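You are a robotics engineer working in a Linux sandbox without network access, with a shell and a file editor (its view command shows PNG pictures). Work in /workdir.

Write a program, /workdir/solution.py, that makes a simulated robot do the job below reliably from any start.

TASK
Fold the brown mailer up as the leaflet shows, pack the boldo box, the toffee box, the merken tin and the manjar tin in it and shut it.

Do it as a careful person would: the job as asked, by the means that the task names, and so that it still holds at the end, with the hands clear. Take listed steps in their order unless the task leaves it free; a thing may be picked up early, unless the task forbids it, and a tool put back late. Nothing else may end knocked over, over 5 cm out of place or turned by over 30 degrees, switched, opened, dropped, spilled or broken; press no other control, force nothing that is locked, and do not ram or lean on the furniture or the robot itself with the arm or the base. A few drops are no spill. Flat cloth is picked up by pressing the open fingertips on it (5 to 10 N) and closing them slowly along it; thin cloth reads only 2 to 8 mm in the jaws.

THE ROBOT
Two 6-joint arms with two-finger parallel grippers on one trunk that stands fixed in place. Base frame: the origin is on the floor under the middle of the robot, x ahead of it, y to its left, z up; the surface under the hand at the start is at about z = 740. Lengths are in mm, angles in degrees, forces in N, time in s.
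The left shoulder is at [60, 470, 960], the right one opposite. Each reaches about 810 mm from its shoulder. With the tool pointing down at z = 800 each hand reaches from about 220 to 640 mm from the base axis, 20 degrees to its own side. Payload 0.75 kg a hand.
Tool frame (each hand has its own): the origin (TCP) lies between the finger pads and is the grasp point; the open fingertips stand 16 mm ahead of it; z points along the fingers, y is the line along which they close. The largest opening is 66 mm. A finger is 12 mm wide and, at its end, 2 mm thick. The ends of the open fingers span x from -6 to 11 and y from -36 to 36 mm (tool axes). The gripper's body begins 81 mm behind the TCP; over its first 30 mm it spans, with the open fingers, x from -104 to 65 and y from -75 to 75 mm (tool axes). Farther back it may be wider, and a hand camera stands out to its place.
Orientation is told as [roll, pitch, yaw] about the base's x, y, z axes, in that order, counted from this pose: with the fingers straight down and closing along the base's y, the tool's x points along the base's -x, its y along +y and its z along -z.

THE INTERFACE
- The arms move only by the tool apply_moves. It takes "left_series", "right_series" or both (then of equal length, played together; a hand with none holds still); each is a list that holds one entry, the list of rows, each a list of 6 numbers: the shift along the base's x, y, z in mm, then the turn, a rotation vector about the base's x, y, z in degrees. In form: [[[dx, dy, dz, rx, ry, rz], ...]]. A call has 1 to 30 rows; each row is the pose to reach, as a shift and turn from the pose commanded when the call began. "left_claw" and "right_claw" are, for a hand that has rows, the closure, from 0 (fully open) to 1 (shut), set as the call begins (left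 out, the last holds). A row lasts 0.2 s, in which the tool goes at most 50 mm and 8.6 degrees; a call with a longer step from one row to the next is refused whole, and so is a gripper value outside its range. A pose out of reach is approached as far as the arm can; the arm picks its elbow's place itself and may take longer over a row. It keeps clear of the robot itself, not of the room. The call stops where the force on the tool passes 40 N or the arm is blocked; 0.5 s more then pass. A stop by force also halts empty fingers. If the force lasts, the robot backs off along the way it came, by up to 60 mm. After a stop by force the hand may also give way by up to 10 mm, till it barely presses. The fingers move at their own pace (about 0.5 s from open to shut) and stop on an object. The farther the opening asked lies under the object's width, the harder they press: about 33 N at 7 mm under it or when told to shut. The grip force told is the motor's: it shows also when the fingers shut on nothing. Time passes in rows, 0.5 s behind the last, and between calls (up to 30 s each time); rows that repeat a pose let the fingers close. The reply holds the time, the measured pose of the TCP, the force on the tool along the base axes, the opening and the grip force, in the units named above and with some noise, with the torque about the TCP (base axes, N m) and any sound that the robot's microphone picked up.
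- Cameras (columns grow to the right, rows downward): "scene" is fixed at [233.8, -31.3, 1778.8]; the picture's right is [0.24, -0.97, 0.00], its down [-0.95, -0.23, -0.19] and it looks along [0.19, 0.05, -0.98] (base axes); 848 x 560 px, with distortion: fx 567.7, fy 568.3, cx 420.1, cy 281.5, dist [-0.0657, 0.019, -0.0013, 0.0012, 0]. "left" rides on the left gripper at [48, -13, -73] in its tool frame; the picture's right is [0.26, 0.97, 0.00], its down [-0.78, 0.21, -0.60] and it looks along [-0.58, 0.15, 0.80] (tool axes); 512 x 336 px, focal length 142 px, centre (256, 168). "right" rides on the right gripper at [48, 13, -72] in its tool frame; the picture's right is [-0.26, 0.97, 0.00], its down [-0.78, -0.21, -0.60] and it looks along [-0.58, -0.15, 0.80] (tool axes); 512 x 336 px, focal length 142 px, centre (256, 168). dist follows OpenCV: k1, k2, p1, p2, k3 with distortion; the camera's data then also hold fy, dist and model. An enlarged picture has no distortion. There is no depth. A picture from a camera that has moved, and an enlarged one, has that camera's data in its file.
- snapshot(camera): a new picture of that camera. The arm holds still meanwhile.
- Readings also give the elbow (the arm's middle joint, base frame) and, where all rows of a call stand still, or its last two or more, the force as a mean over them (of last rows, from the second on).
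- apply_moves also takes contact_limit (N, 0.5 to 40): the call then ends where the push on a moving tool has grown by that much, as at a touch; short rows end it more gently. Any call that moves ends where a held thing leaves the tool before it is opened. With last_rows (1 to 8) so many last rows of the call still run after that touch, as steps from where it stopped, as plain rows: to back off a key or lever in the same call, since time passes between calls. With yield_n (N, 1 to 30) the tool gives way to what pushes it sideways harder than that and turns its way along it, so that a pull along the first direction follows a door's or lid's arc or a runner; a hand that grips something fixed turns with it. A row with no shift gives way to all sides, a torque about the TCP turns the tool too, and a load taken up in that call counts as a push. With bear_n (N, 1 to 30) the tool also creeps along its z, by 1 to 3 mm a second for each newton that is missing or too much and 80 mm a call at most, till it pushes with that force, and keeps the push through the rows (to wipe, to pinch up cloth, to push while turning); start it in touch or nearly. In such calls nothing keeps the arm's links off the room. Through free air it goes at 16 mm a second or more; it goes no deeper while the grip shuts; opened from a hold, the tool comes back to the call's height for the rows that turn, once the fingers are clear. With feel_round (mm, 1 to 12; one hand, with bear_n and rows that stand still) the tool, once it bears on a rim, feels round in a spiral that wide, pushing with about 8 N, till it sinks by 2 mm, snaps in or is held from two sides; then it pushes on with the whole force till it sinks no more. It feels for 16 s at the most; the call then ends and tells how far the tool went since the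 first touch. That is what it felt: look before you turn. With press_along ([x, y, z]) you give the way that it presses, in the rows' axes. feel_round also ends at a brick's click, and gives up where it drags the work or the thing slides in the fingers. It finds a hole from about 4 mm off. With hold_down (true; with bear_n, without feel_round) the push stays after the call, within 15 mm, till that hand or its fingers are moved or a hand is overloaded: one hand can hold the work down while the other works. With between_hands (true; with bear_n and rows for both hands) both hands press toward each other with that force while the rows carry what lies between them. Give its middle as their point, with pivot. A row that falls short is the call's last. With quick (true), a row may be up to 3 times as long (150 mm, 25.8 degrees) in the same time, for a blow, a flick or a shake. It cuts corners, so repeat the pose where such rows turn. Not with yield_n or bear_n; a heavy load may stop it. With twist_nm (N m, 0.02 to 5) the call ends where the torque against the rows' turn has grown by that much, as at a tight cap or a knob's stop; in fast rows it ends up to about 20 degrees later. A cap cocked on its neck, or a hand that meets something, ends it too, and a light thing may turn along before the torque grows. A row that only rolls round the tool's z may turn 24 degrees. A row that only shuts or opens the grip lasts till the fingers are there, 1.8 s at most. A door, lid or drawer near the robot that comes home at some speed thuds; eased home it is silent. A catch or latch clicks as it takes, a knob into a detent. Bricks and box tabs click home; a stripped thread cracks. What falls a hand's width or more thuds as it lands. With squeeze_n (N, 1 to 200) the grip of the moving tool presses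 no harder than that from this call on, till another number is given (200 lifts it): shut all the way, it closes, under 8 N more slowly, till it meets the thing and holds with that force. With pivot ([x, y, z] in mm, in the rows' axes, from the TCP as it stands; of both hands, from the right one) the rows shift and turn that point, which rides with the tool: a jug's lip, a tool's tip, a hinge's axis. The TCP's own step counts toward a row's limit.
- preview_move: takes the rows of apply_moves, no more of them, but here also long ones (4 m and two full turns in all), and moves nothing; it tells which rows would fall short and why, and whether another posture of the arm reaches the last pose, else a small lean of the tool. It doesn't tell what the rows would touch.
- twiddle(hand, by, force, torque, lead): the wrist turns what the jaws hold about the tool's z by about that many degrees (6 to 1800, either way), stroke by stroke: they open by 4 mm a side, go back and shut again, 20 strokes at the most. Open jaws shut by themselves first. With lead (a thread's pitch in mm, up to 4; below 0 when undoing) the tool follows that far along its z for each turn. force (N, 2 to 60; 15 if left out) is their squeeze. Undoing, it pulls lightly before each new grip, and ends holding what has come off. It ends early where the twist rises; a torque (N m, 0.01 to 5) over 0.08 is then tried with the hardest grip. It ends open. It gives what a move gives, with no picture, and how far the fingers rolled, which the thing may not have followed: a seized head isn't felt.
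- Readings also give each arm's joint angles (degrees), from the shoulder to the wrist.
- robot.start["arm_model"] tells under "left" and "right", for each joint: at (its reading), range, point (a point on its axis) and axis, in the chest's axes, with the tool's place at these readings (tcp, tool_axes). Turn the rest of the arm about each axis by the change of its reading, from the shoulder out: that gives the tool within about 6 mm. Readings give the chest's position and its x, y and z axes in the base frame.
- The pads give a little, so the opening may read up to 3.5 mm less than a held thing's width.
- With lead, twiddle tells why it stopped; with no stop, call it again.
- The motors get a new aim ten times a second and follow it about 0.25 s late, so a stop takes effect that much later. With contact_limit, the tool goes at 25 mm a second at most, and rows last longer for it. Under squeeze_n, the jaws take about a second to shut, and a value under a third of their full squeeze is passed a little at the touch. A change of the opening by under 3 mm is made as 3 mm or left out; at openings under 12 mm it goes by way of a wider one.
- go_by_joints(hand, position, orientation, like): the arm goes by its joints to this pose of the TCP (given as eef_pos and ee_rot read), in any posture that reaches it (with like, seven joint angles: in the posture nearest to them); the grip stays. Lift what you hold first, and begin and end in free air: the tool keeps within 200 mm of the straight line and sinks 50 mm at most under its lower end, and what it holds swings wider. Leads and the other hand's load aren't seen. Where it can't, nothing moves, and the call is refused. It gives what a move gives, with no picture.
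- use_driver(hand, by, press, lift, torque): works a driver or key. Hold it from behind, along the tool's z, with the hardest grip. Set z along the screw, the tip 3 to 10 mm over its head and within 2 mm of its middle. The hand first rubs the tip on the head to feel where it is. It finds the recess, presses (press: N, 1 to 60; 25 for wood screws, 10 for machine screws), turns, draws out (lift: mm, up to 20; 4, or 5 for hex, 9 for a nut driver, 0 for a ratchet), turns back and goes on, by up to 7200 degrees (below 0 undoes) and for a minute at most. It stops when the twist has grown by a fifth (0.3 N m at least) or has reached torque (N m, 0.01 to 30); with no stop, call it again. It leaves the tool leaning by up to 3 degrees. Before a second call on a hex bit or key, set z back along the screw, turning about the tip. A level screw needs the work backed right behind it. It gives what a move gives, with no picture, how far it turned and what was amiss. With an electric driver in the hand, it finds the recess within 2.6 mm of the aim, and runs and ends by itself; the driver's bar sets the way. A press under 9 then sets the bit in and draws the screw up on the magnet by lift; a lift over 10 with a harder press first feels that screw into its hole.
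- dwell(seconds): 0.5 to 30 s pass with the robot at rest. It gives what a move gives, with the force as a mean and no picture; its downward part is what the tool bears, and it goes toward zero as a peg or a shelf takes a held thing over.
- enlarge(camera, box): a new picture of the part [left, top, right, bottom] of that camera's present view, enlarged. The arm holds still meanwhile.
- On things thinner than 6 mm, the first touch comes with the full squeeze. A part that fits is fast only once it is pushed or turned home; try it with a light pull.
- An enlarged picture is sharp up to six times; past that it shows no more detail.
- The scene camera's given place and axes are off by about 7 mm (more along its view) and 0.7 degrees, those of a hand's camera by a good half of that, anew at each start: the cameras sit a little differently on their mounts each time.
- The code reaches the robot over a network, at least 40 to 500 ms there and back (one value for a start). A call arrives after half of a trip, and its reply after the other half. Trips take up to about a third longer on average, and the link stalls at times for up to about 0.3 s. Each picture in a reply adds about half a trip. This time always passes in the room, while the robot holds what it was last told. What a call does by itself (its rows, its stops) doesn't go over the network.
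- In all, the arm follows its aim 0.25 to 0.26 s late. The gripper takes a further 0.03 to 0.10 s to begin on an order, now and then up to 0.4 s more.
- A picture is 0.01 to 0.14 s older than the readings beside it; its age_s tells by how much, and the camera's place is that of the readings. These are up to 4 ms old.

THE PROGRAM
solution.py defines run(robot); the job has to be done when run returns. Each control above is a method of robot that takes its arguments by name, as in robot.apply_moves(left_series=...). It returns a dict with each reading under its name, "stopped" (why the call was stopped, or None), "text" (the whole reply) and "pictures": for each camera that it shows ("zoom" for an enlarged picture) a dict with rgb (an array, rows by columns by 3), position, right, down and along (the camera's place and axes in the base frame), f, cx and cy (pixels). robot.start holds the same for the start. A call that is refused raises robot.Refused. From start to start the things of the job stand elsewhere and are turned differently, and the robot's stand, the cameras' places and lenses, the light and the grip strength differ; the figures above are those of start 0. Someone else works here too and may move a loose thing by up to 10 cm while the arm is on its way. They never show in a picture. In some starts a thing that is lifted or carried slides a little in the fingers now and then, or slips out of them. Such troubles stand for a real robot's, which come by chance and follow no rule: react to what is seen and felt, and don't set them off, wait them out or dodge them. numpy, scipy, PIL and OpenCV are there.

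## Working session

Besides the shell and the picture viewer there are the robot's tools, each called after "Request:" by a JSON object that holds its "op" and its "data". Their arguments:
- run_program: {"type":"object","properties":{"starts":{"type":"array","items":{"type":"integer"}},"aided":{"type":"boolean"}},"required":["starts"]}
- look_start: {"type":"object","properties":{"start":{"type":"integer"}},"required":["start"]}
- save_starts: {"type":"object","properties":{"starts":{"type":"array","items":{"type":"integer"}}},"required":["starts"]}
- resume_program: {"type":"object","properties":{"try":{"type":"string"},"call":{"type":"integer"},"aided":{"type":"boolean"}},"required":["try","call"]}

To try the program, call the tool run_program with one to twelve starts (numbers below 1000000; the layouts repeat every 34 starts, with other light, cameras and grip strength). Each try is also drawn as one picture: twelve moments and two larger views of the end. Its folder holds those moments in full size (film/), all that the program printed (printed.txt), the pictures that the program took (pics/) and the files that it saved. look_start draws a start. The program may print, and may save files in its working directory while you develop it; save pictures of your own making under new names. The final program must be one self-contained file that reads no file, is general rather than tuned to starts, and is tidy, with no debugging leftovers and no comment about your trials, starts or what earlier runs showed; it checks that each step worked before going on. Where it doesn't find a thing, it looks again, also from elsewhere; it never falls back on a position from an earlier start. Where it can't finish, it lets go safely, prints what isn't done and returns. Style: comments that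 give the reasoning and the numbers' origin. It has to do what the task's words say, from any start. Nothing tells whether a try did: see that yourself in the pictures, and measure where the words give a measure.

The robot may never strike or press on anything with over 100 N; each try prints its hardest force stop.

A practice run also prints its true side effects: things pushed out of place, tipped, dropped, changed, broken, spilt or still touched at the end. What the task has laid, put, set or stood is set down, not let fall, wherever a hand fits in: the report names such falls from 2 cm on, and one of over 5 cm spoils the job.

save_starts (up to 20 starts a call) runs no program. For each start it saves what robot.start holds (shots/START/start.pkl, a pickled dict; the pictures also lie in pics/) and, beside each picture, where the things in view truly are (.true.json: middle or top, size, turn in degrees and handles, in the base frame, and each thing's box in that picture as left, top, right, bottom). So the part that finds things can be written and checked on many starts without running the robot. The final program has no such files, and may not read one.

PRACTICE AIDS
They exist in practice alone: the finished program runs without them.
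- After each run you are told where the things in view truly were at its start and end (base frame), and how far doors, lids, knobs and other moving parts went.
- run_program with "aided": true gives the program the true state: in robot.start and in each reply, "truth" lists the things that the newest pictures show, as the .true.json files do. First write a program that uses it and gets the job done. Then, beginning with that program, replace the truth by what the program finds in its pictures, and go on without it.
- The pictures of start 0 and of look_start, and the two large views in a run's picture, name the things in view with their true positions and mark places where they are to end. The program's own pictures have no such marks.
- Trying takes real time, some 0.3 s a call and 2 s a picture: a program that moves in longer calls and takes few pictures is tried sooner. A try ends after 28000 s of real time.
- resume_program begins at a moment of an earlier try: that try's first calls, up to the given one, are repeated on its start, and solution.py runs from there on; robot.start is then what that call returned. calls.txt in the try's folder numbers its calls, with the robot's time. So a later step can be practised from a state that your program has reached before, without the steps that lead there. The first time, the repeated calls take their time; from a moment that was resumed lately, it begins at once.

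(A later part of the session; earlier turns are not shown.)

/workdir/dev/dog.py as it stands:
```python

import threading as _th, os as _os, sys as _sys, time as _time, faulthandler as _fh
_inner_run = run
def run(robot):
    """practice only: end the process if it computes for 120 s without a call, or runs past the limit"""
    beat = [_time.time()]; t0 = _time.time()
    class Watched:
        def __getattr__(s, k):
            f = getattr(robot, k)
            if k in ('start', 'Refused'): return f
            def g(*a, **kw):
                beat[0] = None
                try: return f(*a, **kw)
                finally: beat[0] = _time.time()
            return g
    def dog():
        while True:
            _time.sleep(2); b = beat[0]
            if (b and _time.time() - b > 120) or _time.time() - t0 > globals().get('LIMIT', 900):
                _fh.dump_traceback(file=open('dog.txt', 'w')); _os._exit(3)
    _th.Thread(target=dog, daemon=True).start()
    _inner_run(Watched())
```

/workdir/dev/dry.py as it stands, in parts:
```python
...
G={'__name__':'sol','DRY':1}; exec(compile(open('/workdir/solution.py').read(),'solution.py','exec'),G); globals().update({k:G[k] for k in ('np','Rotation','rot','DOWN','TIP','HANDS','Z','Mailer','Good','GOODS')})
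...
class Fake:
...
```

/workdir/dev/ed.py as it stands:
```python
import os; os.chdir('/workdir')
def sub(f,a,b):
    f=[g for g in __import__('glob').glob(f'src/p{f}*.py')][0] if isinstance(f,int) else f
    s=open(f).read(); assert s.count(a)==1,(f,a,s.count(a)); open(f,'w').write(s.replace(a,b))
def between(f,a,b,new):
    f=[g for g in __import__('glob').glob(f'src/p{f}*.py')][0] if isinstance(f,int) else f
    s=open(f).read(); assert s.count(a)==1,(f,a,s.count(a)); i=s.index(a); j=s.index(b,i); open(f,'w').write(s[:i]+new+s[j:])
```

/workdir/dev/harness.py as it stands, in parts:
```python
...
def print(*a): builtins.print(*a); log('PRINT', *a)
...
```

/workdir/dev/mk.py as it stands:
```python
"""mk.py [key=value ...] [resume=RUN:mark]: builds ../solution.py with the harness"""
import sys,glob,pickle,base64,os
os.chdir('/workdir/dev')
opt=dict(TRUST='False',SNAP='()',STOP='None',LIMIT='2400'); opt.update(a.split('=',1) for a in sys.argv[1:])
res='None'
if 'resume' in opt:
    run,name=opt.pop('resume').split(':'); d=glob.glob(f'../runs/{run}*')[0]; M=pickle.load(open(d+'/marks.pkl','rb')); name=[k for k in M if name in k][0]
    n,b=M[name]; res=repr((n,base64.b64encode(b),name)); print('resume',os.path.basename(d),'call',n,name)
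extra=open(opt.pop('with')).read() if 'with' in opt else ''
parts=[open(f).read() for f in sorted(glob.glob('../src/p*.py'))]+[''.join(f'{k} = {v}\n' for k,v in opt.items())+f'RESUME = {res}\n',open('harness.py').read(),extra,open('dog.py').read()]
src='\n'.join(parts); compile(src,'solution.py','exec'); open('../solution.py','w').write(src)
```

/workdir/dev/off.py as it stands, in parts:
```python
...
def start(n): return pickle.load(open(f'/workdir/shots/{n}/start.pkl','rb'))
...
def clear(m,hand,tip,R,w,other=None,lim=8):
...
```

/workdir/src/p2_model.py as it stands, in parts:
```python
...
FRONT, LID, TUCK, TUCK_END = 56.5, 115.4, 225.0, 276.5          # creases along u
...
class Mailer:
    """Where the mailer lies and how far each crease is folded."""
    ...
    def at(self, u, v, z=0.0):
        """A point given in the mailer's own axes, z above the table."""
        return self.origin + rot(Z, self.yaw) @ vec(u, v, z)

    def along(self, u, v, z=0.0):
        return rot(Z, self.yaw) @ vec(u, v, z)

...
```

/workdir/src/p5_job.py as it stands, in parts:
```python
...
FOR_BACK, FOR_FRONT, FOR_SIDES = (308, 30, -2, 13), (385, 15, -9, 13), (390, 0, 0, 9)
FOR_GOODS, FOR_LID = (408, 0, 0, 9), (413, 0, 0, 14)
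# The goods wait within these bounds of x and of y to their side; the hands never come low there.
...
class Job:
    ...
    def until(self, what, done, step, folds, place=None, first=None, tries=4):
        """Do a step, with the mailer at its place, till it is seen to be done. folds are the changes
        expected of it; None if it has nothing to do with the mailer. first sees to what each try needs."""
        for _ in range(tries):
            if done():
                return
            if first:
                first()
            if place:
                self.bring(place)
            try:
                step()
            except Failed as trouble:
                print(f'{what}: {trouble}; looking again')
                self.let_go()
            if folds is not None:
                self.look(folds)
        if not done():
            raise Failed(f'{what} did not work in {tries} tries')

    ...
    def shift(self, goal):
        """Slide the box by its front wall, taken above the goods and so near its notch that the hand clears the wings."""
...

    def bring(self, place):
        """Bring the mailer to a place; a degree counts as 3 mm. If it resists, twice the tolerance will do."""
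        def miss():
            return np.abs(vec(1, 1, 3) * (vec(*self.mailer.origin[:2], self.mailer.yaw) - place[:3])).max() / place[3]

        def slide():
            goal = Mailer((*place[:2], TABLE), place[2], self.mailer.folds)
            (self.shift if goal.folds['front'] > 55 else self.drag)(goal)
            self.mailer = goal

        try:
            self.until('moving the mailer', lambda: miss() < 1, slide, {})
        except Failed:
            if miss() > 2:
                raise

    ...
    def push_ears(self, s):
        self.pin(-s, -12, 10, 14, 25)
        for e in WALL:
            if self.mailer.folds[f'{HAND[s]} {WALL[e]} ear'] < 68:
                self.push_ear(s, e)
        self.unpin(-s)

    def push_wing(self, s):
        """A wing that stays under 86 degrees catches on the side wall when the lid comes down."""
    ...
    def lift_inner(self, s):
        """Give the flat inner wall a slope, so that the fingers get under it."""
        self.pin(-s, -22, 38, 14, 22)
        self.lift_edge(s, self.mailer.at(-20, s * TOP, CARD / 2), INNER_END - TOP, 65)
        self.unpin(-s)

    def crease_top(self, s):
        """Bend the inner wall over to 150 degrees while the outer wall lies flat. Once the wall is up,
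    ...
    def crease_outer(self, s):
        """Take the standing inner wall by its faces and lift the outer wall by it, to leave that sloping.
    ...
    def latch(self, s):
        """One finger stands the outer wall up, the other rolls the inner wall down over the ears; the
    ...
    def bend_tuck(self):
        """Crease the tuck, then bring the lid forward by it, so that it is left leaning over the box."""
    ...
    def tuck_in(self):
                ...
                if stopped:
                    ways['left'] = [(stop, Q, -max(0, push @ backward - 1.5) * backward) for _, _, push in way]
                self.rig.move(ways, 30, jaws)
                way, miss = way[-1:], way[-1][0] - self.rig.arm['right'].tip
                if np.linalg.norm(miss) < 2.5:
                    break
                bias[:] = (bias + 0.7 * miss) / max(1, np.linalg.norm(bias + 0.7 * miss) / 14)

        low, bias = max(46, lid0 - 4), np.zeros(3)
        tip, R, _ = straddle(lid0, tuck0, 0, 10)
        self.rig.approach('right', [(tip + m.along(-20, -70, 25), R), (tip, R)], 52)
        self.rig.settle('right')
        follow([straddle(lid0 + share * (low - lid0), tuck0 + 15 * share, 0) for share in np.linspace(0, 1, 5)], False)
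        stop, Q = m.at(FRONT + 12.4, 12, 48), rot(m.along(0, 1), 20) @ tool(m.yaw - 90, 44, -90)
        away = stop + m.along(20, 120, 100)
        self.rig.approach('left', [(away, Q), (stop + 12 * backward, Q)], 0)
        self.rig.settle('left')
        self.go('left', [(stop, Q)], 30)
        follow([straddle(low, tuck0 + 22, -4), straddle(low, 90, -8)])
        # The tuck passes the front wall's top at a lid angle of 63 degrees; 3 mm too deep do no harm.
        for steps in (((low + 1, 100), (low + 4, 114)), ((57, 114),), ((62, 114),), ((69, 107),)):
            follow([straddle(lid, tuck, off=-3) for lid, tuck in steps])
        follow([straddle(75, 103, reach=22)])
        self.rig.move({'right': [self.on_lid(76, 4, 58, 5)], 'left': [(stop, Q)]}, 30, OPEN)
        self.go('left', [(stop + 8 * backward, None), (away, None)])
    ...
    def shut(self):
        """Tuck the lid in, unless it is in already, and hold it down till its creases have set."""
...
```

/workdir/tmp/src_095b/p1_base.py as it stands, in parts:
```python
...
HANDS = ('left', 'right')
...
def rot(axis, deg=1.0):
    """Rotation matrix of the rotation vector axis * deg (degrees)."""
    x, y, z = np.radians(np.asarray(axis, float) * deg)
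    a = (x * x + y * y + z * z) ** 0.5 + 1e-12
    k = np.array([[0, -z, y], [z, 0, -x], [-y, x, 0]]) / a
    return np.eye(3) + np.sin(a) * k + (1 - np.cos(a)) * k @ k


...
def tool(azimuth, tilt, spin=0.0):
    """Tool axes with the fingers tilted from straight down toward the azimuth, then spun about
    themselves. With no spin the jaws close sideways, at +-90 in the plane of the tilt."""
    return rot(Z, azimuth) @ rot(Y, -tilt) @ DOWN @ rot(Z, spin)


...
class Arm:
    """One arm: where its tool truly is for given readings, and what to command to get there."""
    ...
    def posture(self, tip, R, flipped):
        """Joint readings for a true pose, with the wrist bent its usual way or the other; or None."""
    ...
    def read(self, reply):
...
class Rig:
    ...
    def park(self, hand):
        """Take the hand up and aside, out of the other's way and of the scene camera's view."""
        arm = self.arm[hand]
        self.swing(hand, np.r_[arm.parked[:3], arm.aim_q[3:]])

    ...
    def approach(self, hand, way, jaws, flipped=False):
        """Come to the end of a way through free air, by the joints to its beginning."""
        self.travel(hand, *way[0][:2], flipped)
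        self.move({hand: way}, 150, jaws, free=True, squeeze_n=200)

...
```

```bash
cd /workdir/dev; cat > feas.py <<'EOF'
"""feas.py STEP: where on the table a step is in reach"""
import sys; STEPS=sys.argv[1].split(','); GRID=eval(sys.argv[2]); sys.argv[1:]=['0']
exec(open('/workdir/dev/dry.py').read().split('f=Fake();')[0])
def check(*a,**k): pass
G['log']=lambda *a: None
BOX={'back':90,'front':90}|{f'{h} {k}':v for h in HANDS for k,v in {'outer':90,'top':81,'inner':98,'front ear':89,'back ear':89}.items()}
OPEN_={'back':76,'front':76}
WINGS={'left wing':91,'right wing':91}
def ears(h): return {f'{h} front ear':85,f'{h} back ear':85}
S_={'Lwing':(BOX,lambda j:j.push_wing(1)),'Rwing':(BOX,lambda j:j.push_wing(-1)),'tuck':(BOX|WINGS,lambda j:j.bend_tuck()),'shut':(BOX|WINGS|{'lid':24,'tuck':53},lambda j:j.shut()),
 'Lears':(OPEN_,lambda j:j.push_ears(1)),'Rears':(OPEN_|ears('left'),lambda j:j.push_ears(-1)),
 'shift':(BOX,lambda j:j.shift(Mailer((408,0,740),0,j.mailer.folds))),'shift2':(OPEN_,lambda j:j.shift(Mailer((390,0,740),0,j.mailer.folds)))}
for s,h in ((1,'left'),(-1,'right')):
    E=OPEN_|ears('left')|ears('right') if s>0 else BOX|{'right outer':0,'right top':0,'right inner':0}
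    S_[h[0].upper()+'inner']=(E,lambda j,s=s:j.lift_inner(s)); S_[h[0].upper()+'top']=(E|{f'{h} top':22},lambda j,s=s:j.crease_top(s))
    S_[h[0].upper()+'outer']=(E|{f'{h} top':80,f'{h} inner':3},lambda j,s=s:j.crease_outer(s)); S_[h[0].upper()+'latch']=(E|{f'{h} top':75,f'{h} inner':3,f'{h} outer':30},lambda j,s=s:j.latch(s))
def one(a):
    name,x,y,yaw=a; folds,step=S_[name]; G['JOB'].clear(); j=G['Job'](Fake()); j.mailer=Mailer((x,y,740),yaw,folds)
    try:
        for h in HANDS: j.rig.park(h)
        step(j); return '.'
    except G['Failed'] as e: return 'L' if 'left' in str(e) else 'R'
from multiprocessing import Pool
xs,ys,yaws=GRID
with Pool(2) as P:
  for name in STEPS:
    print(name,'rows: yaw',list(yaws),' blocks: y',list(ys),' within: x',list(xs))
    for yaw in yaws: print(f'{yaw:4d} ','  '.join(''.join(P.map(one,[(name,x,y,yaw) for x in xs])) for y in ys),flush=True)
EOF
python3 mk.py TRUST=True; time timeout 570 python3 feas.py Lwing,Rwing,tuck,shut "range(395,436,5),(-20,-10,0,10,20),(-6,-3,0,3,6)"
```

```text
Lwing rows: yaw [-6, -3, 0, 3, 6]  blocks: y [-20, -10, 0, 10, 20]  within: x [395, 400, 405, 410, 415, 420, 425, 430, 435]
  -6  .......LL  ........L  ........L  ........L  .........
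  -3  .........  .........  .........  .........  .........
   0  .........  .........  .........  .........  ........R
   3  .........  .........  .........  ........R  ......RRR
   6  .........  .........  ........R  ......RRR  ....RRRRR
Rwing rows: yaw [-6, -3, 0, 3, 6]  blocks: y [-20, -10, 0, 10, 20]  within: x [395, 400, 405, 410, 415, 420, 425, 430, 435]
  -6  ....LLLLL  ......LLL  ........L  .........  .........
  -3  ......LLL  ........L  .........  .........  .........
   0  ........L  .........  .........  .........  .........
   3  .........  .........  .........  .........  .........
   6  .........  ........R  ........R  ........R  .......RR
tuck rows: yaw [-6, -3, 0, 3, 6]  blocks: y [-20, -10, 0, 10, 20]  within: x [395, 400, 405, 410, 415, 420, 425, 430, 435]
  -6  ....LLLLL  ......LLL  ........L  .........  .........
  -3  ......LLL  ........L  .........  .........  .........
   0  ........L  .........  .........  .........  .........
   3  .........  .........  .........  .........  .........
   6  .........  .........  .........  .........  .........
shut rows: yaw [-6, -3, 0, 3, 6]  blocks: y [-20, -10, 0, 10, 20]  within: x [395, 400, 405, 410, 415, 420, 425, 430, 435]
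  -6  LLLLLLLLL  .LLLLLLLL  ..LLLLLLL  ...LLLLLL  ....LLLLL
  -3  ..LLLLLLL  ...LLLLLL  ....LLLLL  ......LLL  .......LL
   0  ....LLLLL  ......LLL  .......LL  ........L  .........
   3  .......LL  ........L  .........  .........  .........
   6  .........  .........  .........  .........  .........
real	1m49.362s
user	3m17.261s
sys	0m0.520s
```

```bash
cd /workdir/dev; cat > t11.py <<'EOF'
exec(open('/workdir/dev/off.py').read())
S=start(0); A={h:Arm(h,S) for h in HANDS}
BOX={'back':90,'front':90}|{f'{h} {k}':v for h in HANDS for k,v in {'outer':90,'top':81,'inner':98,'front ear':89,'back ear':89,'wing':91}.items()}
for lean,tilt,spin in [(20,44,-90),(16,44,-90),(12,44,-90),(8,44,-90),(20,52,-90),(14,52,-90),(20,60,-90),(14,60,-90),(14,52,90),(14,52,0),(14,52,180)]:
    out=[]
    for yaw,y in ((0,0),(-6,-20)):
        best=0
        for x in range(380,480,3):
            m=Mailer((x,y,740),yaw,BOX); stop,Q=m.at(FRONT+12.4,12,48),rot(m.along(0,1),lean)@tool(m.yaw-90,tilt,spin)
            if all(A['left'].posture(p,Q,False) is not None for p in (stop+m.along(12,0),stop+m.along(20,120,100))): best=x
        out.append(best)
    m=Mailer((410,0,740),0,BOX|{'lid':43,'tuck':69}); stop,Q=m.at(FRONT+12.4,12,48),rot(m.along(0,1),lean)@tool(m.yaw-90,tilt,spin)
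    print(lean,tilt,spin,out,'|',clear(m,'left',stop-m.along(3.5,0),Q,0,lim=12))
EOF
timeout 300 python3 t11.py
```

```text
20 44 -90 [416, 0] | fing+/back -4, fing+/lid -4, fing-/back -0, fing-/lid -0
16 44 -90 [428, 389] | fing+/back -4, fing+/lid -5, fing-/back -1, fing-/lid -1
12 44 -90 [440, 401] | fing+/back -5, fing+/lid -6, fing-/back -2, fing-/lid -2, cube/lid 10
8 44 -90 [452, 413] | fing+/back -8, fing+/lid -7, fing+/left wing 12, fing-/back -3, fing-/lid -4, cube/lid 4
20 52 -90 [428, 386] | fing+/back -7, fing+/lid -6, fing+/left wing 9, fing-/back -1, fing-/lid -1, rail/left outer 11, rail/left top 12
14 52 -90 [443, 404] | fing+/back -8, fing+/lid -8, fing+/left wing 6, fing-/back -2, fing-/lid -1, rail/left outer 10, rail/left top 10, cube/lid 6
20 60 -90 [434, 392] | fing+/back -13, fing+/lid -11, fing+/left top 9, fing+/left inner 9, fing+/left wing 1, fing-/back -2, fing-/lid -1, rail/back 9, rail/lid 10, rail/left back ear 10, rail/left outer 6, rail/left top 6, rail/left inner 10, rail/left wing 10, cube/lid 6, cube/left wing 8
14 60 -90 [446, 407] | fing+/back -16, fing+/lid -14, fing+/left outer 11, fing+/left top 8, fing+/left inner 8, fing+/left wing 1, fing-/back -3, fing-/lid -3, rail/back 8, rail/lid 8, rail/left back ear 9, rail/left outer 4, rail/left top 4, rail/left inner 10, rail/left wing 8, cube/lid -2, cube/left wing 4
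14 52 90 [0, 0] | fing+/back -2, fing+/lid -1, fing-/back -8, fing-/lid -8, fing-/left wing 6, rail/lid 9, rail/left outer 9, rail/left top 9, rail/left wing 9, d405/lid 4, d405/tuck 7, d405/left wing 9
14 52 0 [446, 407] | fing+/back 6, fing+/lid 10, fing-/back -10, fing-/lid -8, fing-/left wing 5, rail/lid -3, rail/left wing -9, cube/back 8, cube/lid 8, cube/left back ear 9, cube/left outer 5, cube/left top 5, cube/left inner 11, cube/left wing 8
14 52 180 [446, 407] | fing+/back -10, fing+/lid -8, fing+/left wing 5, fing-/back 6, fing-/lid 10, rail/lid -8, rail/left wing -4
```

```bash
cd /workdir/dev; cat > /tmp/e1.py <<'EOF'
exec(open('/workdir/dev/ed.py').read())
sub(5, "(408, 0, 0, 9), (413, 0, 0, 14)", "(408, 0, 0, 9), (410, 1, 1, 13)")
sub(5, """        stop, Q = m.at(FRONT + 12.4, 12, 48), rot(m.along(0, 1), 20) @ tool(m.yaw - 90, 44, -90)
        away = stop + m.along(20, 120, 100)
        self.rig.approach('left', [(away, Q), (stop + 12 * backward, Q)], 0)
""", """        self.rig.approach('left', [(away, Q), (stop + 12 * backward, Q)], 0)
""")
sub(5, """        low, bias = max(46, lid0 - 4), np.zeros(3)
""", """        for lean in (20, 15, 10):       # the left hand leans back from the lid as far as its reach allows
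            stop, Q = m.at(FRONT + 15.4 - 0.15 * lean, 12, 48), rot(m.along(0, 1), lean) @ tool(m.yaw - 90, 44, -90)
            if self.rig.arm['left'].posture(stop + 15 * backward, Q, False) is not None:
                break
        away, low, bias = stop + m.along(20, 120, 100), max(46, lid0 - 4), np.zeros(3)
""")
EOF
python3 /tmp/e1.py; python3 mk.py TRUST=True; timeout 200 python3 feas.py shut "range(395,436,5),(-20,-10,0,10,20),(-6,-3,0,3,6)"; timeout 370 python3 feas.py Lears,Rears,Linner,Ltop,Louter,Llatch,Rinner,Rtop,Router,Rlatch "range(375,411,5),(-12,0,12),(-4,0,4)"
```

```text
shut rows: yaw [-6, -3, 0, 3, 6]  blocks: y [-20, -10, 0, 10, 20]  within: x [395, 400, 405, 410, 415, 420, 425, 430, 435]
  -6  .....LLLL  ......LLL  ........L  .........  .........
  -3  .......LL  .........  .........  .........  .........
   0  .........  .........  .........  .........  .........
   3  .........  .........  .........  .........  .........
   6  .........  .........  .........  .........  .........
Lears rows: yaw [-4, 0, 4]  blocks: y [-12, 0, 12]  within: x [375, 380, 385, 390, 395, 400, 405, 410]
  -4  ...LLL..  ....LLLL  .....LLL
   0  ........  ........  ........
   4  ........  ........  ........
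Rears rows: yaw [-4, 0, 4]  blocks: y [-12, 0, 12]  within: x [375, 380, 385, 390, 395, 400, 405, 410]
  -4  ........  ........  ........
   0  ........  ........  ........
   4  .....RRR  ....RRRR  ...RRR..
Linner rows: yaw [-4, 0, 4]  blocks: y [-12, 0, 12]  within: x [375, 380, 385, 390, 395, 400, 405, 410]
  -4  ........  ........  ........
   0  ........  ........  ........
   4  ........  ........  ........
Ltop rows: yaw [-4, 0, 4]  blocks: y [-12, 0, 12]  within: x [375, 380, 385, 390, 395, 400, 405, 410]
  -4  ........  ........  ........
   0  ........  ........  ........
   4  ........  ........  ........
Louter rows: yaw [-4, 0, 4]  blocks: y [-12, 0, 12]  within: x [375, 380, 385, 390, 395, 400, 405, 410]
  -4  ........  ........  ........
   0  ........  ........  ........
   4  ........  ........  ........
Llatch rows: yaw [-4, 0, 4]  blocks: y [-12, 0, 12]  within: x [375, 380, 385, 390, 395, 400, 405, 410]
  -4  ........  ........  ........
   0  ........  ........  ........
   4  ........  ........  ........
Rinner rows: yaw [-4, 0, 4]  blocks: y [-12, 0, 12]  within: x [375, 380, 385, 390, 395, 400, 405, 410]
  -4  ........  ........  ........
   0  ........  ........  ........
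   4  ........  ........  ........
Rtop rows: yaw [-4, 0, 4]  blocks: y [-12, 0, 12]  within: x [375, 380, 385, 390, 395, 400, 405, 410]
  -4  ........  ........  ........
   0  ........  ........  ........
   4  ........  ........  ........
Router rows: yaw [-4, 0, 4]  blocks: y [-12, 0, 12]  within: x [375, 380, 385, 390, 395, 400, 405, 410]
  -4  ........  ........  ........
   0  ........  ........  ........
   4  ........  ........  ........
Rlatch rows: yaw [-4, 0, 4]  blocks: y [-12, 0, 12]  within: x [375, 380, 385, 390, 395, 400, 405, 410]
  -4  ........  ........  ........
   0  ........  ........  ........
   4  ........  ........  ........
```

```bash
cd /workdir/dev; cat > /tmp/e1.py <<'EOF'
exec(open('/workdir/dev/ed.py').read())
sub(5, """        for _ in range(tries):
            if done():
                return
            if first:
                first()
            if place:
                self.bring(place)
            try:
                step()
            except Failed as trouble:
                print(f'{what}: {trouble}; looking again')
""", """        slack = 1
        for _ in range(tries):
            if done():
                return
            if first:
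                first()
            if place:
                self.bring(place, slack)
            try:
                step()
            except Failed as trouble:
                print(f'{what}: {trouble}; looking again')
                slack = 0.6         # at the ends of the tolerance the arms are near the ends of their reach
""")
between(5, "    def bring(self, place):", "        def miss():", '''    def bring(self, place, slack=1):
        """Bring the mailer to within slack times a place's tolerance; a degree counts as 3 mm. If it
        resists, twice the tolerance will do. A lid that leans over the box leaves the hand no room."""
''')
sub(5, "self.until('moving the mailer', lambda: miss() < 1, slide, {})", "self.until('moving the mailer', lambda: miss() < slack or self.mailer.folds['lid'] > 18, slide, {})")
EOF
python3 /tmp/e1.py; python3 mk.py TRUST=True SNAP="('tuck_in','shut')" LIMIT=4000; timeout 300 python3 dry.py 5; ls ../runs | grep -E "^09[2-5]" | tr '\n' ' '
```

```text
The mailer is folded, packed and shut.
5 {'swing': 292, 'snapshot': 40, 'enlarge': 90, 'move': 332, 'dwell': 17} rows 2038
   raise_wall/tilt_wall:1332 l {'base': -3, 'base x': -6, 'base z': -3, 'rail/table': 4}
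   end_wall/raise_wall:1364 l {'base': -3, 'base x': -6, 'base z': -3, 'rail/table': -2}
   end_wall/raise_wall:1366 l {'base': -3, 'base x': -6, 'base z': -3, 'rail/table': 3}
   raise_wall/tilt_wall:1336 l {'rail/table': 4}
   end_wall/raise_wall:1356 l {'base': 0, 'base x': 0, 'base z': 0}
   end_wall/raise_wall:1357 l {'base': -1, 'base x': -1, 'base z': -29}
   end_wall/raise_wall:1358 l {'base': 4, 'base x': 4, 'base z': -34}
   push_ear/sweep:1376 r {'base': 5, 'base x': 5, 'base z': 2}
   bend_tuck:1573 l {'base': -5, 'base x': -40, 'base z': -5}
   bend_tuck:1575 l {'base': -4, 'base x': -40, 'base z': -4}
092_start14 092_start22 092_start23 092_start25 092_start33 092_start8 093_start10 093_start11 093_start12 093_start13 093_start15 093_start16 093_start2 093_start3 093_start4 093_start6 093_start7 093_start9 094_start11 094_start17 094_start18 094_start19 094_start21 094_start24 094_start26 094_start27 094_start28 094_start29 094_start6 094_start7 095_start1 095_start12 095_start17 095_start19 095_start2 095_start26 095_start3 095_start30 095_start31 095_start32 095_start34 095_start8 
```

Request:
{"op": "run_program", "data": {"starts": [8,17,26,34,38,39,43,44,47,48,49,50], "aided": true}}

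```text
start 8: the program ran to its end; ended at 1740 s after 842 calls; force stops 0; side effects: none; picture: runs/096_start8/film.png
truly, at the start (base frame, mm): brown mailer middle [260.0, 106.0, 741.0], turned -109.0 degrees; boldo box middle [420.0, 282.0, 755.0], turned -74.0 degrees; brown mailer inside top [264.0, 104.0, 743.0], turned -109.0 degrees; toffee box middle [504.0, 256.0, 751.0], turned 103.0 degrees; merken tin middle [377.0, -177.0, 755.0], turned 17.0 degrees; manjar tin middle [544.0, -110.0, 755.0], turned -55.0 degrees; brown mailer right lid wing middle [384.0, -58.0, 741.0], turned to 0.0 degrees (shut 90.0, open 0.0); brown mailer right back ear middle [299.0, -40.0, 741.0], turned to 0.0 degrees (shut 90.0, open 0.0); brown mailer lid middle [421.0, 49.0, 741.0], turned to -0.0 degrees (shut 90.0, open 0.0); brown mailer back wall middle [342.0, 77.0, 741.0], turned to -0.0 degrees (shut 90.0, open 0.0); brown mailer right outer wall middle [216.0, -20.0, 741.0], turned to -0.0 degrees (shut 90.0, open 0.0); brown mailer right wall top middle [206.0, -51.0, 741.0], turned to 0.0 degrees (shut 90.0, open 0.0); brown mailer right inner wall middle [195.0, -81.0, 741.0], turned to 0.0 degrees (shut 90.0, open 0.0); brown mailer tuck flap middle [498.0, 23.0, 741.0], turned to -0.0 degrees (shut 90.0, open 0.0); brown mailer left inner wall middle [326.0, 293.0, 741.0], turned to 0.0 degrees (shut 90.0, open 0.0); brown mailer left back ear middle [382.0, 196.0, 741.0], turned to 0.0 degrees (shut 90.0, open 0.0)
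truly, at the end (base frame, mm): brown mailer middle [397.0, -6.0, 741.0], turned -85.0 degrees; boldo box middle [392.0, 13.0, 758.0], turned -175.0 degrees; brown mailer right wall top middle [406.0, -106.0, 801.0], turned to 80.9 degrees (shut 90.0, open 0.0); brown mailer left wall top middle [389.0, 94.0, 801.0], turned to 83.1 degrees (shut 90.0, open 0.0); brown mailer right lid wing middle [406.0, -97.0, 776.0], turned to 90.9 degrees (shut 90.0, open 0.0); brown mailer right outer wall middle [406.0, -109.0, 771.0], turned to 89.6 degrees (shut 90.0, open 0.0); brown mailer right front ear middle [374.0, -109.0, 770.0], turned to 89.5 degrees (shut 90.0, open 0.0); brown mailer right inner wall middle [406.0, -102.0, 773.0], turned to 98.4 degrees (shut 90.0, open 0.0); brown mailer left lid wing middle [390.0, 85.0, 777.0], turned to 91.5 degrees (shut 90.0, open 0.0); brown mailer left outer wall middle [388.0, 97.0, 771.0], turned to 89.6 degrees (shut 90.0, open 0.0); brown mailer left inner wall middle [389.0, 90.0, 772.0], turned to 96.2 degrees (shut 90.0, open 0.0); brown mailer left front ear middle [357.0, 91.0, 770.0], turned to 89.5 degrees (shut 90.0, open 0.0); brown mailer lid middle [398.0, -6.0, 798.0], turned to 91.1 degrees (shut 90.0, open 0.0); brown mailer front wall middle [341.0, -11.0, 771.0], turned to 89.1 degrees (shut 90.0, open 0.0); brown mailer tuck flap middle [344.0, -11.0, 770.0], turned to 88.4 degrees (shut 90.0, open 0.0); brown mailer back wall middle [453.0, -1.0, 771.0], turned to 91.3 degrees (shut 90.0, open 0.0)
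truly, parts that move: brown mailer right lid wing turns from 90 (shut) to 0 (open) degrees: 0 at the start, 0 to 152 on the way, 90.9 at the end; brown mailer right back ear turns from 90 (shut) to 0 (open) degrees: 0 at the start, -1.2 to 137.4 on the way, 89.5 at the end; brown mailer lid turns from 90 (shut) to 0 (open) degrees: -0 at the start, -3.3 to 91.1 on the way, 91.1 at the end; brown mailer back wall turns from 90 (shut) to 0 (open) degrees: -0 at the start, -0.1 to 137.1 on the way, 91.3 at the end; brown mailer right outer wall turns from 90 (shut) to 0 (open) degrees: -0 at the start, -0 to 90 on the way, 89.6 at the end; brown mailer right wall top turns from 90 (shut) to 0 (open) degrees: 0 at the start, -0.4 to 135.5 on the way, 80.9 at the end; brown mailer right inner wall turns from 90 (shut) to 0 (open) degrees: 0 at the start, -0.1 to 103.6 on the way, 98.4 at the end; brown mailer tuck flap turns from 90 (shut) to 0 (open) degrees: -0 at the start, -3.1 to 109 on the way, 88.4 at the end
The mailer is folded, packed and shut.

start 17: the program ran to its end; ended at 1866 s after 949 calls; force stops 1, the hardest at 40 N; side effects: none; picture: runs/096_start17/film.png
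truly, at the start (base frame, mm): brown mailer middle [323.0, 120.0, 741.0], turned -112.0 degrees; boldo box middle [545.0, 337.0, 755.0], turned 161.0 degrees; brown mailer inside top [327.0, 118.0, 743.0], turned -112.0 degrees; toffee box middle [393.0, 392.0, 751.0], turned -172.0 degrees; merken tin middle [335.0, -331.0, 755.0], turned 109.0 degrees; manjar tin middle [310.0, -199.0, 755.0], turned 62.0 degrees; brown mailer right back ear middle [356.0, -28.0, 741.0], turned to 0.0 degrees (shut 90.0, open 0.0); brown mailer right outer wall middle [274.0, -4.0, 741.0], turned to -0.0 degrees (shut 90.0, open 0.0); brown mailer right wall top middle [262.0, -35.0, 741.0], turned to 0.0 degrees (shut 90.0, open 0.0); brown mailer right lid wing middle [440.0, -49.0, 741.0], turned to 0.0 degrees (shut 90.0, open 0.0); brown mailer right inner wall middle [250.0, -65.0, 741.0], turned to 0.0 degrees (shut 90.0, open 0.0); brown mailer back wall middle [403.0, 88.0, 741.0], turned to -0.0 degrees (shut 90.0, open 0.0); brown mailer lid middle [482.0, 57.0, 741.0], turned to -0.0 degrees (shut 90.0, open 0.0); brown mailer right front ear middle [198.0, 35.0, 741.0], turned to -0.0 degrees (shut 90.0, open 0.0); brown mailer left front ear middle [291.0, 267.0, 741.0], turned to -0.0 degrees (shut 90.0, open 0.0); brown mailer left outer wall middle [372.0, 243.0, 741.0], turned to -0.0 degrees (shut 90.0, open 0.0)
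truly, at the end (base frame, mm): brown mailer middle [396.0, 6.0, 741.0], turned -92.0 degrees; boldo box middle [409.0, -7.0, 758.0], turned 1.0 degrees; brown mailer left wall top middle [400.0, 106.0, 801.0], turned to 84.0 degrees (shut 90.0, open 0.0); brown mailer right wall top middle [393.0, -94.0, 801.0], turned to 81.9 degrees (shut 90.0, open 0.0); brown mailer left lid wing middle [400.0, 97.0, 777.0], turned to 92.2 degrees (shut 90.0, open 0.0); brown mailer left outer wall middle [400.0, 110.0, 771.0], turned to 89.6 degrees (shut 90.0, open 0.0); brown mailer left inner wall middle [400.0, 102.0, 772.0], turned to 95.3 degrees (shut 90.0, open 0.0); brown mailer left front ear middle [368.0, 107.0, 770.0], turned to 89.5 degrees (shut 90.0, open 0.0); brown mailer right outer wall middle [393.0, -97.0, 771.0], turned to 89.6 degrees (shut 90.0, open 0.0); brown mailer right lid wing middle [393.0, -84.0, 777.0], turned to 94.6 degrees (shut 90.0, open 0.0); brown mailer right inner wall middle [393.0, -90.0, 772.0], turned to 97.3 degrees (shut 90.0, open 0.0); brown mailer right front ear middle [361.0, -93.0, 770.0], turned to 89.5 degrees (shut 90.0, open 0.0); brown mailer lid middle [397.0, 6.0, 798.0], turned to 91.1 degrees (shut 90.0, open 0.0); brown mailer front wall middle [340.0, 8.0, 771.0], turned to 89.1 degrees (shut 90.0, open 0.0); brown mailer tuck flap middle [343.0, 8.0, 770.0], turned to 88.4 degrees (shut 90.0, open 0.0); brown mailer back wall middle [452.0, 4.0, 771.0], turned to 91.3 degrees (shut 90.0, open 0.0)
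truly, parts that move: brown mailer right back ear turns from 90 (shut) to 0 (open) degrees: 0 at the start, -1.3 to 136.9 on the way, 89.5 at the end; brown mailer right outer wall turns from 90 (shut) to 0 (open) degrees: -0 at the start, -0 to 90 on the way, 89.6 at the end; brown mailer right wall top turns from 90 (shut) to 0 (open) degrees: 0 at the start, -0.3 to 134.9 on the way, 81.9 at the end; brown mailer right lid wing turns from 90 (shut) to 0 (open) degrees: 0 at the start, 0 to 157.9 on the way, 94.6 at the end; brown mailer right inner wall turns from 90 (shut) to 0 (open) degrees: 0 at the start, -0.4 to 108.4 on the way, 97.3 at the end; brown mailer back wall turns from 90 (shut) to 0 (open) degrees: -0 at the start, -0 to 136.4 on the way, 91.3 at the end; brown mailer lid turns from 90 (shut) to 0 (open) degrees: -0 at the start, -0.8 to 91.1 on the way, 91.1 at the end; brown mailer right front ear turns from 90 (shut) to 0 (open) degrees: -0 at the start, -1.3 to 133 on the way, 89.5 at the end
packing the merken tin: the right hand cannot reach [383.  45. 797.]; looking again
The mailer is folded, packed and shut.

start 26: the program ran to its end; ended at 1866 s after 814 calls; force stops 0; side effects: none; picture: runs/096_start26/film.png
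truly, at the start (base frame, mm): brown mailer middle [357.0, -134.0, 741.0], turned -116.0 degrees; boldo box middle [329.0, 123.0, 755.0], turned -15.0 degrees; brown mailer inside top [361.0, -135.0, 743.0], turned -116.0 degrees; toffee box middle [536.0, 183.0, 751.0], turned -137.0 degrees; merken tin middle [711.0, -334.0, 755.0], turned 161.0 degrees; manjar tin middle [495.0, -454.0, 755.0], turned -145.0 degrees; brown mailer right back ear middle [380.0, -283.0, 741.0], turned to 0.0 degrees (shut 90.0, open 0.0); brown mailer right outer wall middle [300.0, -254.0, 741.0], turned to -0.0 degrees (shut 90.0, open 0.0); brown mailer right wall top middle [286.0, -283.0, 741.0], turned to 0.0 degrees (shut 90.0, open 0.0); brown mailer right lid wing middle [463.0, -310.0, 741.0], turned to 0.0 degrees (shut 90.0, open 0.0); brown mailer right inner wall middle [272.0, -312.0, 741.0], turned to 0.0 degrees (shut 90.0, open 0.0); brown mailer back wall middle [435.0, -171.0, 741.0], turned to -0.0 degrees (shut 90.0, open 0.0); brown mailer lid middle [511.0, -207.0, 741.0], turned to -0.0 degrees (shut 90.0, open 0.0); brown mailer right front ear middle [227.0, -210.0, 741.0], turned to -0.0 degrees (shut 90.0, open 0.0); brown mailer front wall middle [280.0, -97.0, 741.0], turned to 0.0 degrees (shut 90.0, open 0.0); brown mailer tuck flap middle [584.0, -242.0, 741.0], turned to -0.0 degrees (shut 90.0, open 0.0)
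truly, at the end (base frame, mm): brown mailer middle [387.0, 9.0, 741.0], turned -85.0 degrees; boldo box middle [387.0, 27.0, 758.0], turned -175.0 degrees; brown mailer left wall top middle [378.0, 109.0, 801.0], turned to 84.0 degrees (shut 90.0, open 0.0); brown mailer right wall top middle [396.0, -91.0, 801.0], turned to 83.0 degrees (shut 90.0, open 0.0); brown mailer left lid wing middle [379.0, 100.0, 777.0], turned to 92.6 degrees (shut 90.0, open 0.0); brown mailer left outer wall middle [378.0, 112.0, 771.0], turned to 89.6 degrees (shut 90.0, open 0.0); brown mailer left inner wall middle [378.0, 105.0, 772.0], turned to 95.2 degrees (shut 90.0, open 0.0); brown mailer left front ear middle [346.0, 106.0, 770.0], turned to 89.5 degrees (shut 90.0, open 0.0); brown mailer right outer wall middle [396.0, -94.0, 771.0], turned to 89.6 degrees (shut 90.0, open 0.0); brown mailer right lid wing middle [395.0, -82.0, 777.0], turned to 93.1 degrees (shut 90.0, open 0.0); brown mailer right front ear middle [364.0, -94.0, 770.0], turned to 89.5 degrees (shut 90.0, open 0.0); brown mailer right inner wall middle [395.0, -87.0, 772.0], turned to 96.3 degrees (shut 90.0, open 0.0); brown mailer lid middle [387.0, 9.0, 798.0], turned to 91.1 degrees (shut 90.0, open 0.0); brown mailer back wall middle [442.0, 14.0, 771.0], turned to 91.3 degrees (shut 90.0, open 0.0); brown mailer front wall middle [330.0, 4.0, 771.0], turned to 89.1 degrees (shut 90.0, open 0.0); brown mailer tuck flap middle [333.0, 4.0, 770.0], turned to 88.4 degrees (shut 90.0, open 0.0)
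truly, parts that move: brown mailer right back ear turns from 90 (shut) to 0 (open) degrees: 0 at the start, -1.2 to 136.6 on the way, 89.5 at the end; brown mailer right outer wall turns from 90 (shut) to 0 (open) degrees: -0 at the start, -0 to 89.9 on the way, 89.6 at the end; brown mailer right wall top turns from 90 (shut) to 0 (open) degrees: 0 at the start, -0.5 to 132.8 on the way, 83 at the end; brown mailer right lid wing turns from 90 (shut) to 0 (open) degrees: 0 at the start, 0 to 155.6 on the way, 93.1 at the end; brown mailer right inner wall turns from 90 (shut) to 0 (open) degrees: 0 at the start, -0.1 to 108.7 on the way, 96.3 at the end; brown mailer back wall turns from 90 (shut) to 0 (open) degrees: -0 at the start, -0 to 137.1 on the way, 91.3 at the end; brown mailer lid turns from 90 (shut) to 0 (open) degrees: -0 at the start, -0.8 to 91.1 on the way, 91.1 at the end; brown mailer right front ear turns from 90 (shut) to 0 (open) degrees: -0 at the start, -1.3 to 131 on the way, 89.5 at the end
The mailer is folded, packed and shut.

start 34: the program ran to its end; ended at 1745 s after 850 calls; force stops 0; side effects: none; picture: runs/096_start34/film.png
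truly, at the start (base frame, mm): brown mailer middle [347.0, 40.0, 741.0], turned -126.0 degrees; boldo box middle [343.0, 378.0, 755.0], turned 150.0 degrees; brown mailer inside top [350.0, 38.0, 743.0], turned -126.0 degrees; toffee box middle [577.0, 122.0, 751.0], turned 4.0 degrees; merken tin middle [473.0, -253.0, 755.0], turned -121.0 degrees; manjar tin middle [618.0, -209.0, 755.0], turned 127.0 degrees; brown mailer left front ear middle [352.0, 191.0, 741.0], turned to -0.0 degrees (shut 90.0, open 0.0); brown mailer right wall top middle [248.0, -94.0, 741.0], turned to 0.0 degrees (shut 90.0, open 0.0); brown mailer front wall middle [277.0, 91.0, 741.0], turned to 0.0 degrees (shut 90.0, open 0.0); brown mailer right outer wall middle [268.0, -67.0, 741.0], turned to -0.0 degrees (shut 90.0, open 0.0); brown mailer right inner wall middle [229.0, -120.0, 741.0], turned to 0.0 degrees (shut 90.0, open 0.0); brown mailer right back ear middle [341.0, -111.0, 741.0], turned to 0.0 degrees (shut 90.0, open 0.0); brown mailer left outer wall middle [425.0, 147.0, 741.0], turned to -0.0 degrees (shut 90.0, open 0.0); brown mailer left wall top middle [445.0, 174.0, 741.0], turned to 0.0 degrees (shut 90.0, open 0.0); brown mailer right front ear middle [204.0, -10.0, 741.0], turned to -0.0 degrees (shut 90.0, open 0.0); brown mailer left inner wall middle [464.0, 200.0, 741.0], turned to 0.0 degrees (shut 90.0, open 0.0)
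truly, at the end (base frame, mm): brown mailer middle [398.0, -7.0, 741.0], turned -84.0 degrees; boldo box middle [397.0, 12.0, 758.0], turned 6.0 degrees; brown mailer right wall top middle [409.0, -106.0, 801.0], turned to 82.4 degrees (shut 90.0, open 0.0); brown mailer left wall top middle [387.0, 93.0, 801.0], turned to 83.6 degrees (shut 90.0, open 0.0); brown mailer right lid wing middle [408.0, -98.0, 776.0], turned to 89.4 degrees (shut 90.0, open 0.0); brown mailer right front ear middle [377.0, -110.0, 770.0], turned to 89.5 degrees (shut 90.0, open 0.0); brown mailer right outer wall middle [409.0, -110.0, 771.0], turned to 89.6 degrees (shut 90.0, open 0.0); brown mailer right inner wall middle [408.0, -103.0, 772.0], turned to 96.8 degrees (shut 90.0, open 0.0); brown mailer left outer wall middle [387.0, 96.0, 771.0], turned to 89.6 degrees (shut 90.0, open 0.0); brown mailer left lid wing middle [388.0, 84.0, 777.0], turned to 91.7 degrees (shut 90.0, open 0.0); brown mailer left inner wall middle [388.0, 89.0, 772.0], turned to 95.7 degrees (shut 90.0, open 0.0); brown mailer left front ear middle [355.0, 89.0, 770.0], turned to 89.5 degrees (shut 90.0, open 0.0); brown mailer lid middle [398.0, -7.0, 798.0], turned to 91.1 degrees (shut 90.0, open 0.0); brown mailer front wall middle [341.0, -13.0, 771.0], turned to 89.1 degrees (shut 90.0, open 0.0); brown mailer tuck flap middle [344.0, -13.0, 770.0], turned to 88.4 degrees (shut 90.0, open 0.0); brown mailer back wall middle [453.0, -1.0, 771.0], turned to 91.3 degrees (shut 90.0, open 0.0)
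truly, parts that move: brown mailer left front ear turns from 90 (shut) to 0 (open) degrees: -0 at the start, -2 to 134.2 on the way, 89.5 at the end; brown mailer right wall top turns from 90 (shut) to 0 (open) degrees: 0 at the start, -0.3 to 132.7 on the way, 82.4 at the end; brown mailer front wall turns from 90 (shut) to 0 (open) degrees: 0 at the start, 0 to 137.3 on the way, 89.1 at the end; brown mailer right outer wall turns from 90 (shut) to 0 (open) degrees: -0 at the start, -0 to 89.9 on the way, 89.6 at the end; brown mailer right inner wall turns from 90 (shut) to 0 (open) degrees: 0 at the start, -0.1 to 108.5 on the way, 96.8 at the end; brown mailer right back ear turns from 90 (shut) to 0 (open) degrees: 0 at the start, -1.2 to 136.9 on the way, 89.5 at the end; brown mailer left outer wall turns from 90 (shut) to 0 (open) degrees: -0 at the start, -1.4 to 90.3 on the way, 89.6 at the end; brown mailer left wall top turns from 90 (shut) to 0 (open) degrees: 0 at the start, -0.3 to 134.6 on the way, 83.6 at the end
The mailer is folded, packed and shut.

start 38: the program ran to its end; ended at 1781 s after 841 calls; force stops 0; side effects: none; picture: runs/096_start38/film.png
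truly, at the start (base frame, mm): brown mailer middle [304.0, -147.0, 741.0], turned -118.0 degrees; boldo box middle [534.0, 96.0, 755.0], turned 1.0 degrees; brown mailer inside top [308.0, -149.0, 743.0], turned -118.0 degrees; toffee box middle [410.0, 175.0, 751.0], turned 30.0 degrees; merken tin middle [347.0, -405.0, 755.0], turned 161.0 degrees; manjar tin middle [540.0, -354.0, 755.0], turned -169.0 degrees; brown mailer right lid wing middle [403.0, -327.0, 741.0], turned to 0.0 degrees (shut 90.0, open 0.0); brown mailer left inner wall middle [397.0, 29.0, 741.0], turned to 0.0 degrees (shut 90.0, open 0.0); brown mailer left wall top middle [381.0, 0.0, 741.0], turned to 0.0 degrees (shut 90.0, open 0.0); brown mailer left front ear middle [287.0, 3.0, 741.0], turned to -0.0 degrees (shut 90.0, open 0.0); brown mailer left outer wall middle [366.0, -29.0, 741.0], turned to -0.0 degrees (shut 90.0, open 0.0); brown mailer right back ear middle [321.0, -297.0, 741.0], turned to 0.0 degrees (shut 90.0, open 0.0); brown mailer tuck flap middle [527.0, -264.0, 741.0], turned to -0.0 degrees (shut 90.0, open 0.0); brown mailer lid middle [455.0, -226.0, 741.0], turned to -0.0 degrees (shut 90.0, open 0.0); brown mailer left back ear middle [437.0, -76.0, 741.0], turned to 0.0 degrees (shut 90.0, open 0.0); brown mailer back wall middle [381.0, -187.0, 741.0], turned to -0.0 degrees (shut 90.0, open 0.0)
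truly, at the end (base frame, mm): brown mailer middle [400.0, 0.0, 741.0], turned -86.0 degrees; boldo box middle [403.0, 18.0, 758.0], turned 6.0 degrees; brown mailer left wall top middle [394.0, 100.0, 801.0], turned to 83.2 degrees (shut 90.0, open 0.0); brown mailer right wall top middle [407.0, -100.0, 801.0], turned to 81.3 degrees (shut 90.0, open 0.0); brown mailer left lid wing middle [395.0, 91.0, 777.0], turned to 92.2 degrees (shut 90.0, open 0.0); brown mailer left outer wall middle [394.0, 103.0, 771.0], turned to 89.6 degrees (shut 90.0, open 0.0); brown mailer left inner wall middle [394.0, 96.0, 772.0], turned to 96.0 degrees (shut 90.0, open 0.0); brown mailer right lid wing middle [407.0, -91.0, 777.0], turned to 91.9 degrees (shut 90.0, open 0.0); brown mailer right outer wall middle [407.0, -103.0, 771.0], turned to 89.6 degrees (shut 90.0, open 0.0); brown mailer right front ear middle [375.0, -102.0, 770.0], turned to 89.5 degrees (shut 90.0, open 0.0); brown mailer right inner wall middle [407.0, -96.0, 773.0], turned to 97.9 degrees (shut 90.0, open 0.0); brown mailer left front ear middle [362.0, 98.0, 770.0], turned to 89.5 degrees (shut 90.0, open 0.0); brown mailer lid middle [401.0, 0.0, 798.0], turned to 91.1 degrees (shut 90.0, open 0.0); brown mailer front wall middle [344.0, -4.0, 771.0], turned to 89.1 degrees (shut 90.0, open 0.0); brown mailer tuck flap middle [347.0, -4.0, 770.0], turned to 88.5 degrees (shut 90.0, open 0.0); brown mailer back wall middle [456.0, 4.0, 771.0], turned to 91.3 degrees (shut 90.0, open 0.0)
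truly, parts that move: brown mailer right lid wing turns from 90 (shut) to 0 (open) degrees: 0 at the start, 0 to 153.6 on the way, 91.9 at the end; brown mailer left inner wall turns from 90 (shut) to 0 (open) degrees: 0 at the start, 0 to 110.3 on the way, 96 at the end; brown mailer left wall top turns from 90 (shut) to 0 (open) degrees: 0 at the start, -0.3 to 134.2 on the way, 83.2 at the end; brown mailer left front ear turns from 90 (shut) to 0 (open) degrees: -0 at the start, -0.5 to 129.8 on the way, 89.5 at the end; brown mailer left outer wall turns from 90 (shut) to 0 (open) degrees: -0 at the start, -0.8 to 90.3 on the way, 89.6 at the end; brown mailer right back ear turns from 90 (shut) to 0 (open) degrees: 0 at the start, -1.2 to 142.2 on the way, 89.5 at the end; brown mailer tuck flap turns from 90 (shut) to 0 (open) degrees: -0 at the start, -0.4 to 121 on the way, 88.5 at the end; brown mailer lid turns from 90 (shut) to 0 (open) degrees: -0 at the start, -1 to 91.1 on the way, 91.1 at the end
The mailer is folded, packed and shut.

start 39: the program ran to its end; ended at 1877 s after 883 calls; force stops 0; side effects: none; picture: runs/096_start39/film.png
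truly, at the start (base frame, mm): brown mailer middle [282.0, 135.0, 741.0], turned -108.0 degrees; boldo box middle [504.0, 330.0, 755.0], turned 119.0 degrees; brown mailer inside top [285.0, 134.0, 743.0], turned -108.0 degrees; toffee box middle [590.0, 232.0, 751.0], turned 79.0 degrees; merken tin middle [277.0, -277.0, 755.0], turned 27.0 degrees; manjar tin middle [467.0, -241.0, 755.0], turned -31.0 degrees; brown mailer right back ear middle [323.0, -10.0, 741.0], turned to 0.0 degrees (shut 90.0, open 0.0); brown mailer right lid wing middle [409.0, -26.0, 741.0], turned to 0.0 degrees (shut 90.0, open 0.0); brown mailer right inner wall middle [220.0, -54.0, 741.0], turned to 0.0 degrees (shut 90.0, open 0.0); brown mailer right wall top middle [230.0, -23.0, 741.0], turned to 0.0 degrees (shut 90.0, open 0.0); brown mailer back wall middle [363.0, 108.0, 741.0], turned to -0.0 degrees (shut 90.0, open 0.0); brown mailer right outer wall middle [240.0, 8.0, 741.0], turned to -0.0 degrees (shut 90.0, open 0.0); brown mailer left outer wall middle [323.0, 261.0, 741.0], turned to -0.0 degrees (shut 90.0, open 0.0); brown mailer left back ear middle [401.0, 227.0, 741.0], turned to 0.0 degrees (shut 90.0, open 0.0); brown mailer front wall middle [200.0, 161.0, 741.0], turned to 0.0 degrees (shut 90.0, open 0.0); brown mailer left wall top middle [333.0, 293.0, 741.0], turned to 0.0 degrees (shut 90.0, open 0.0)
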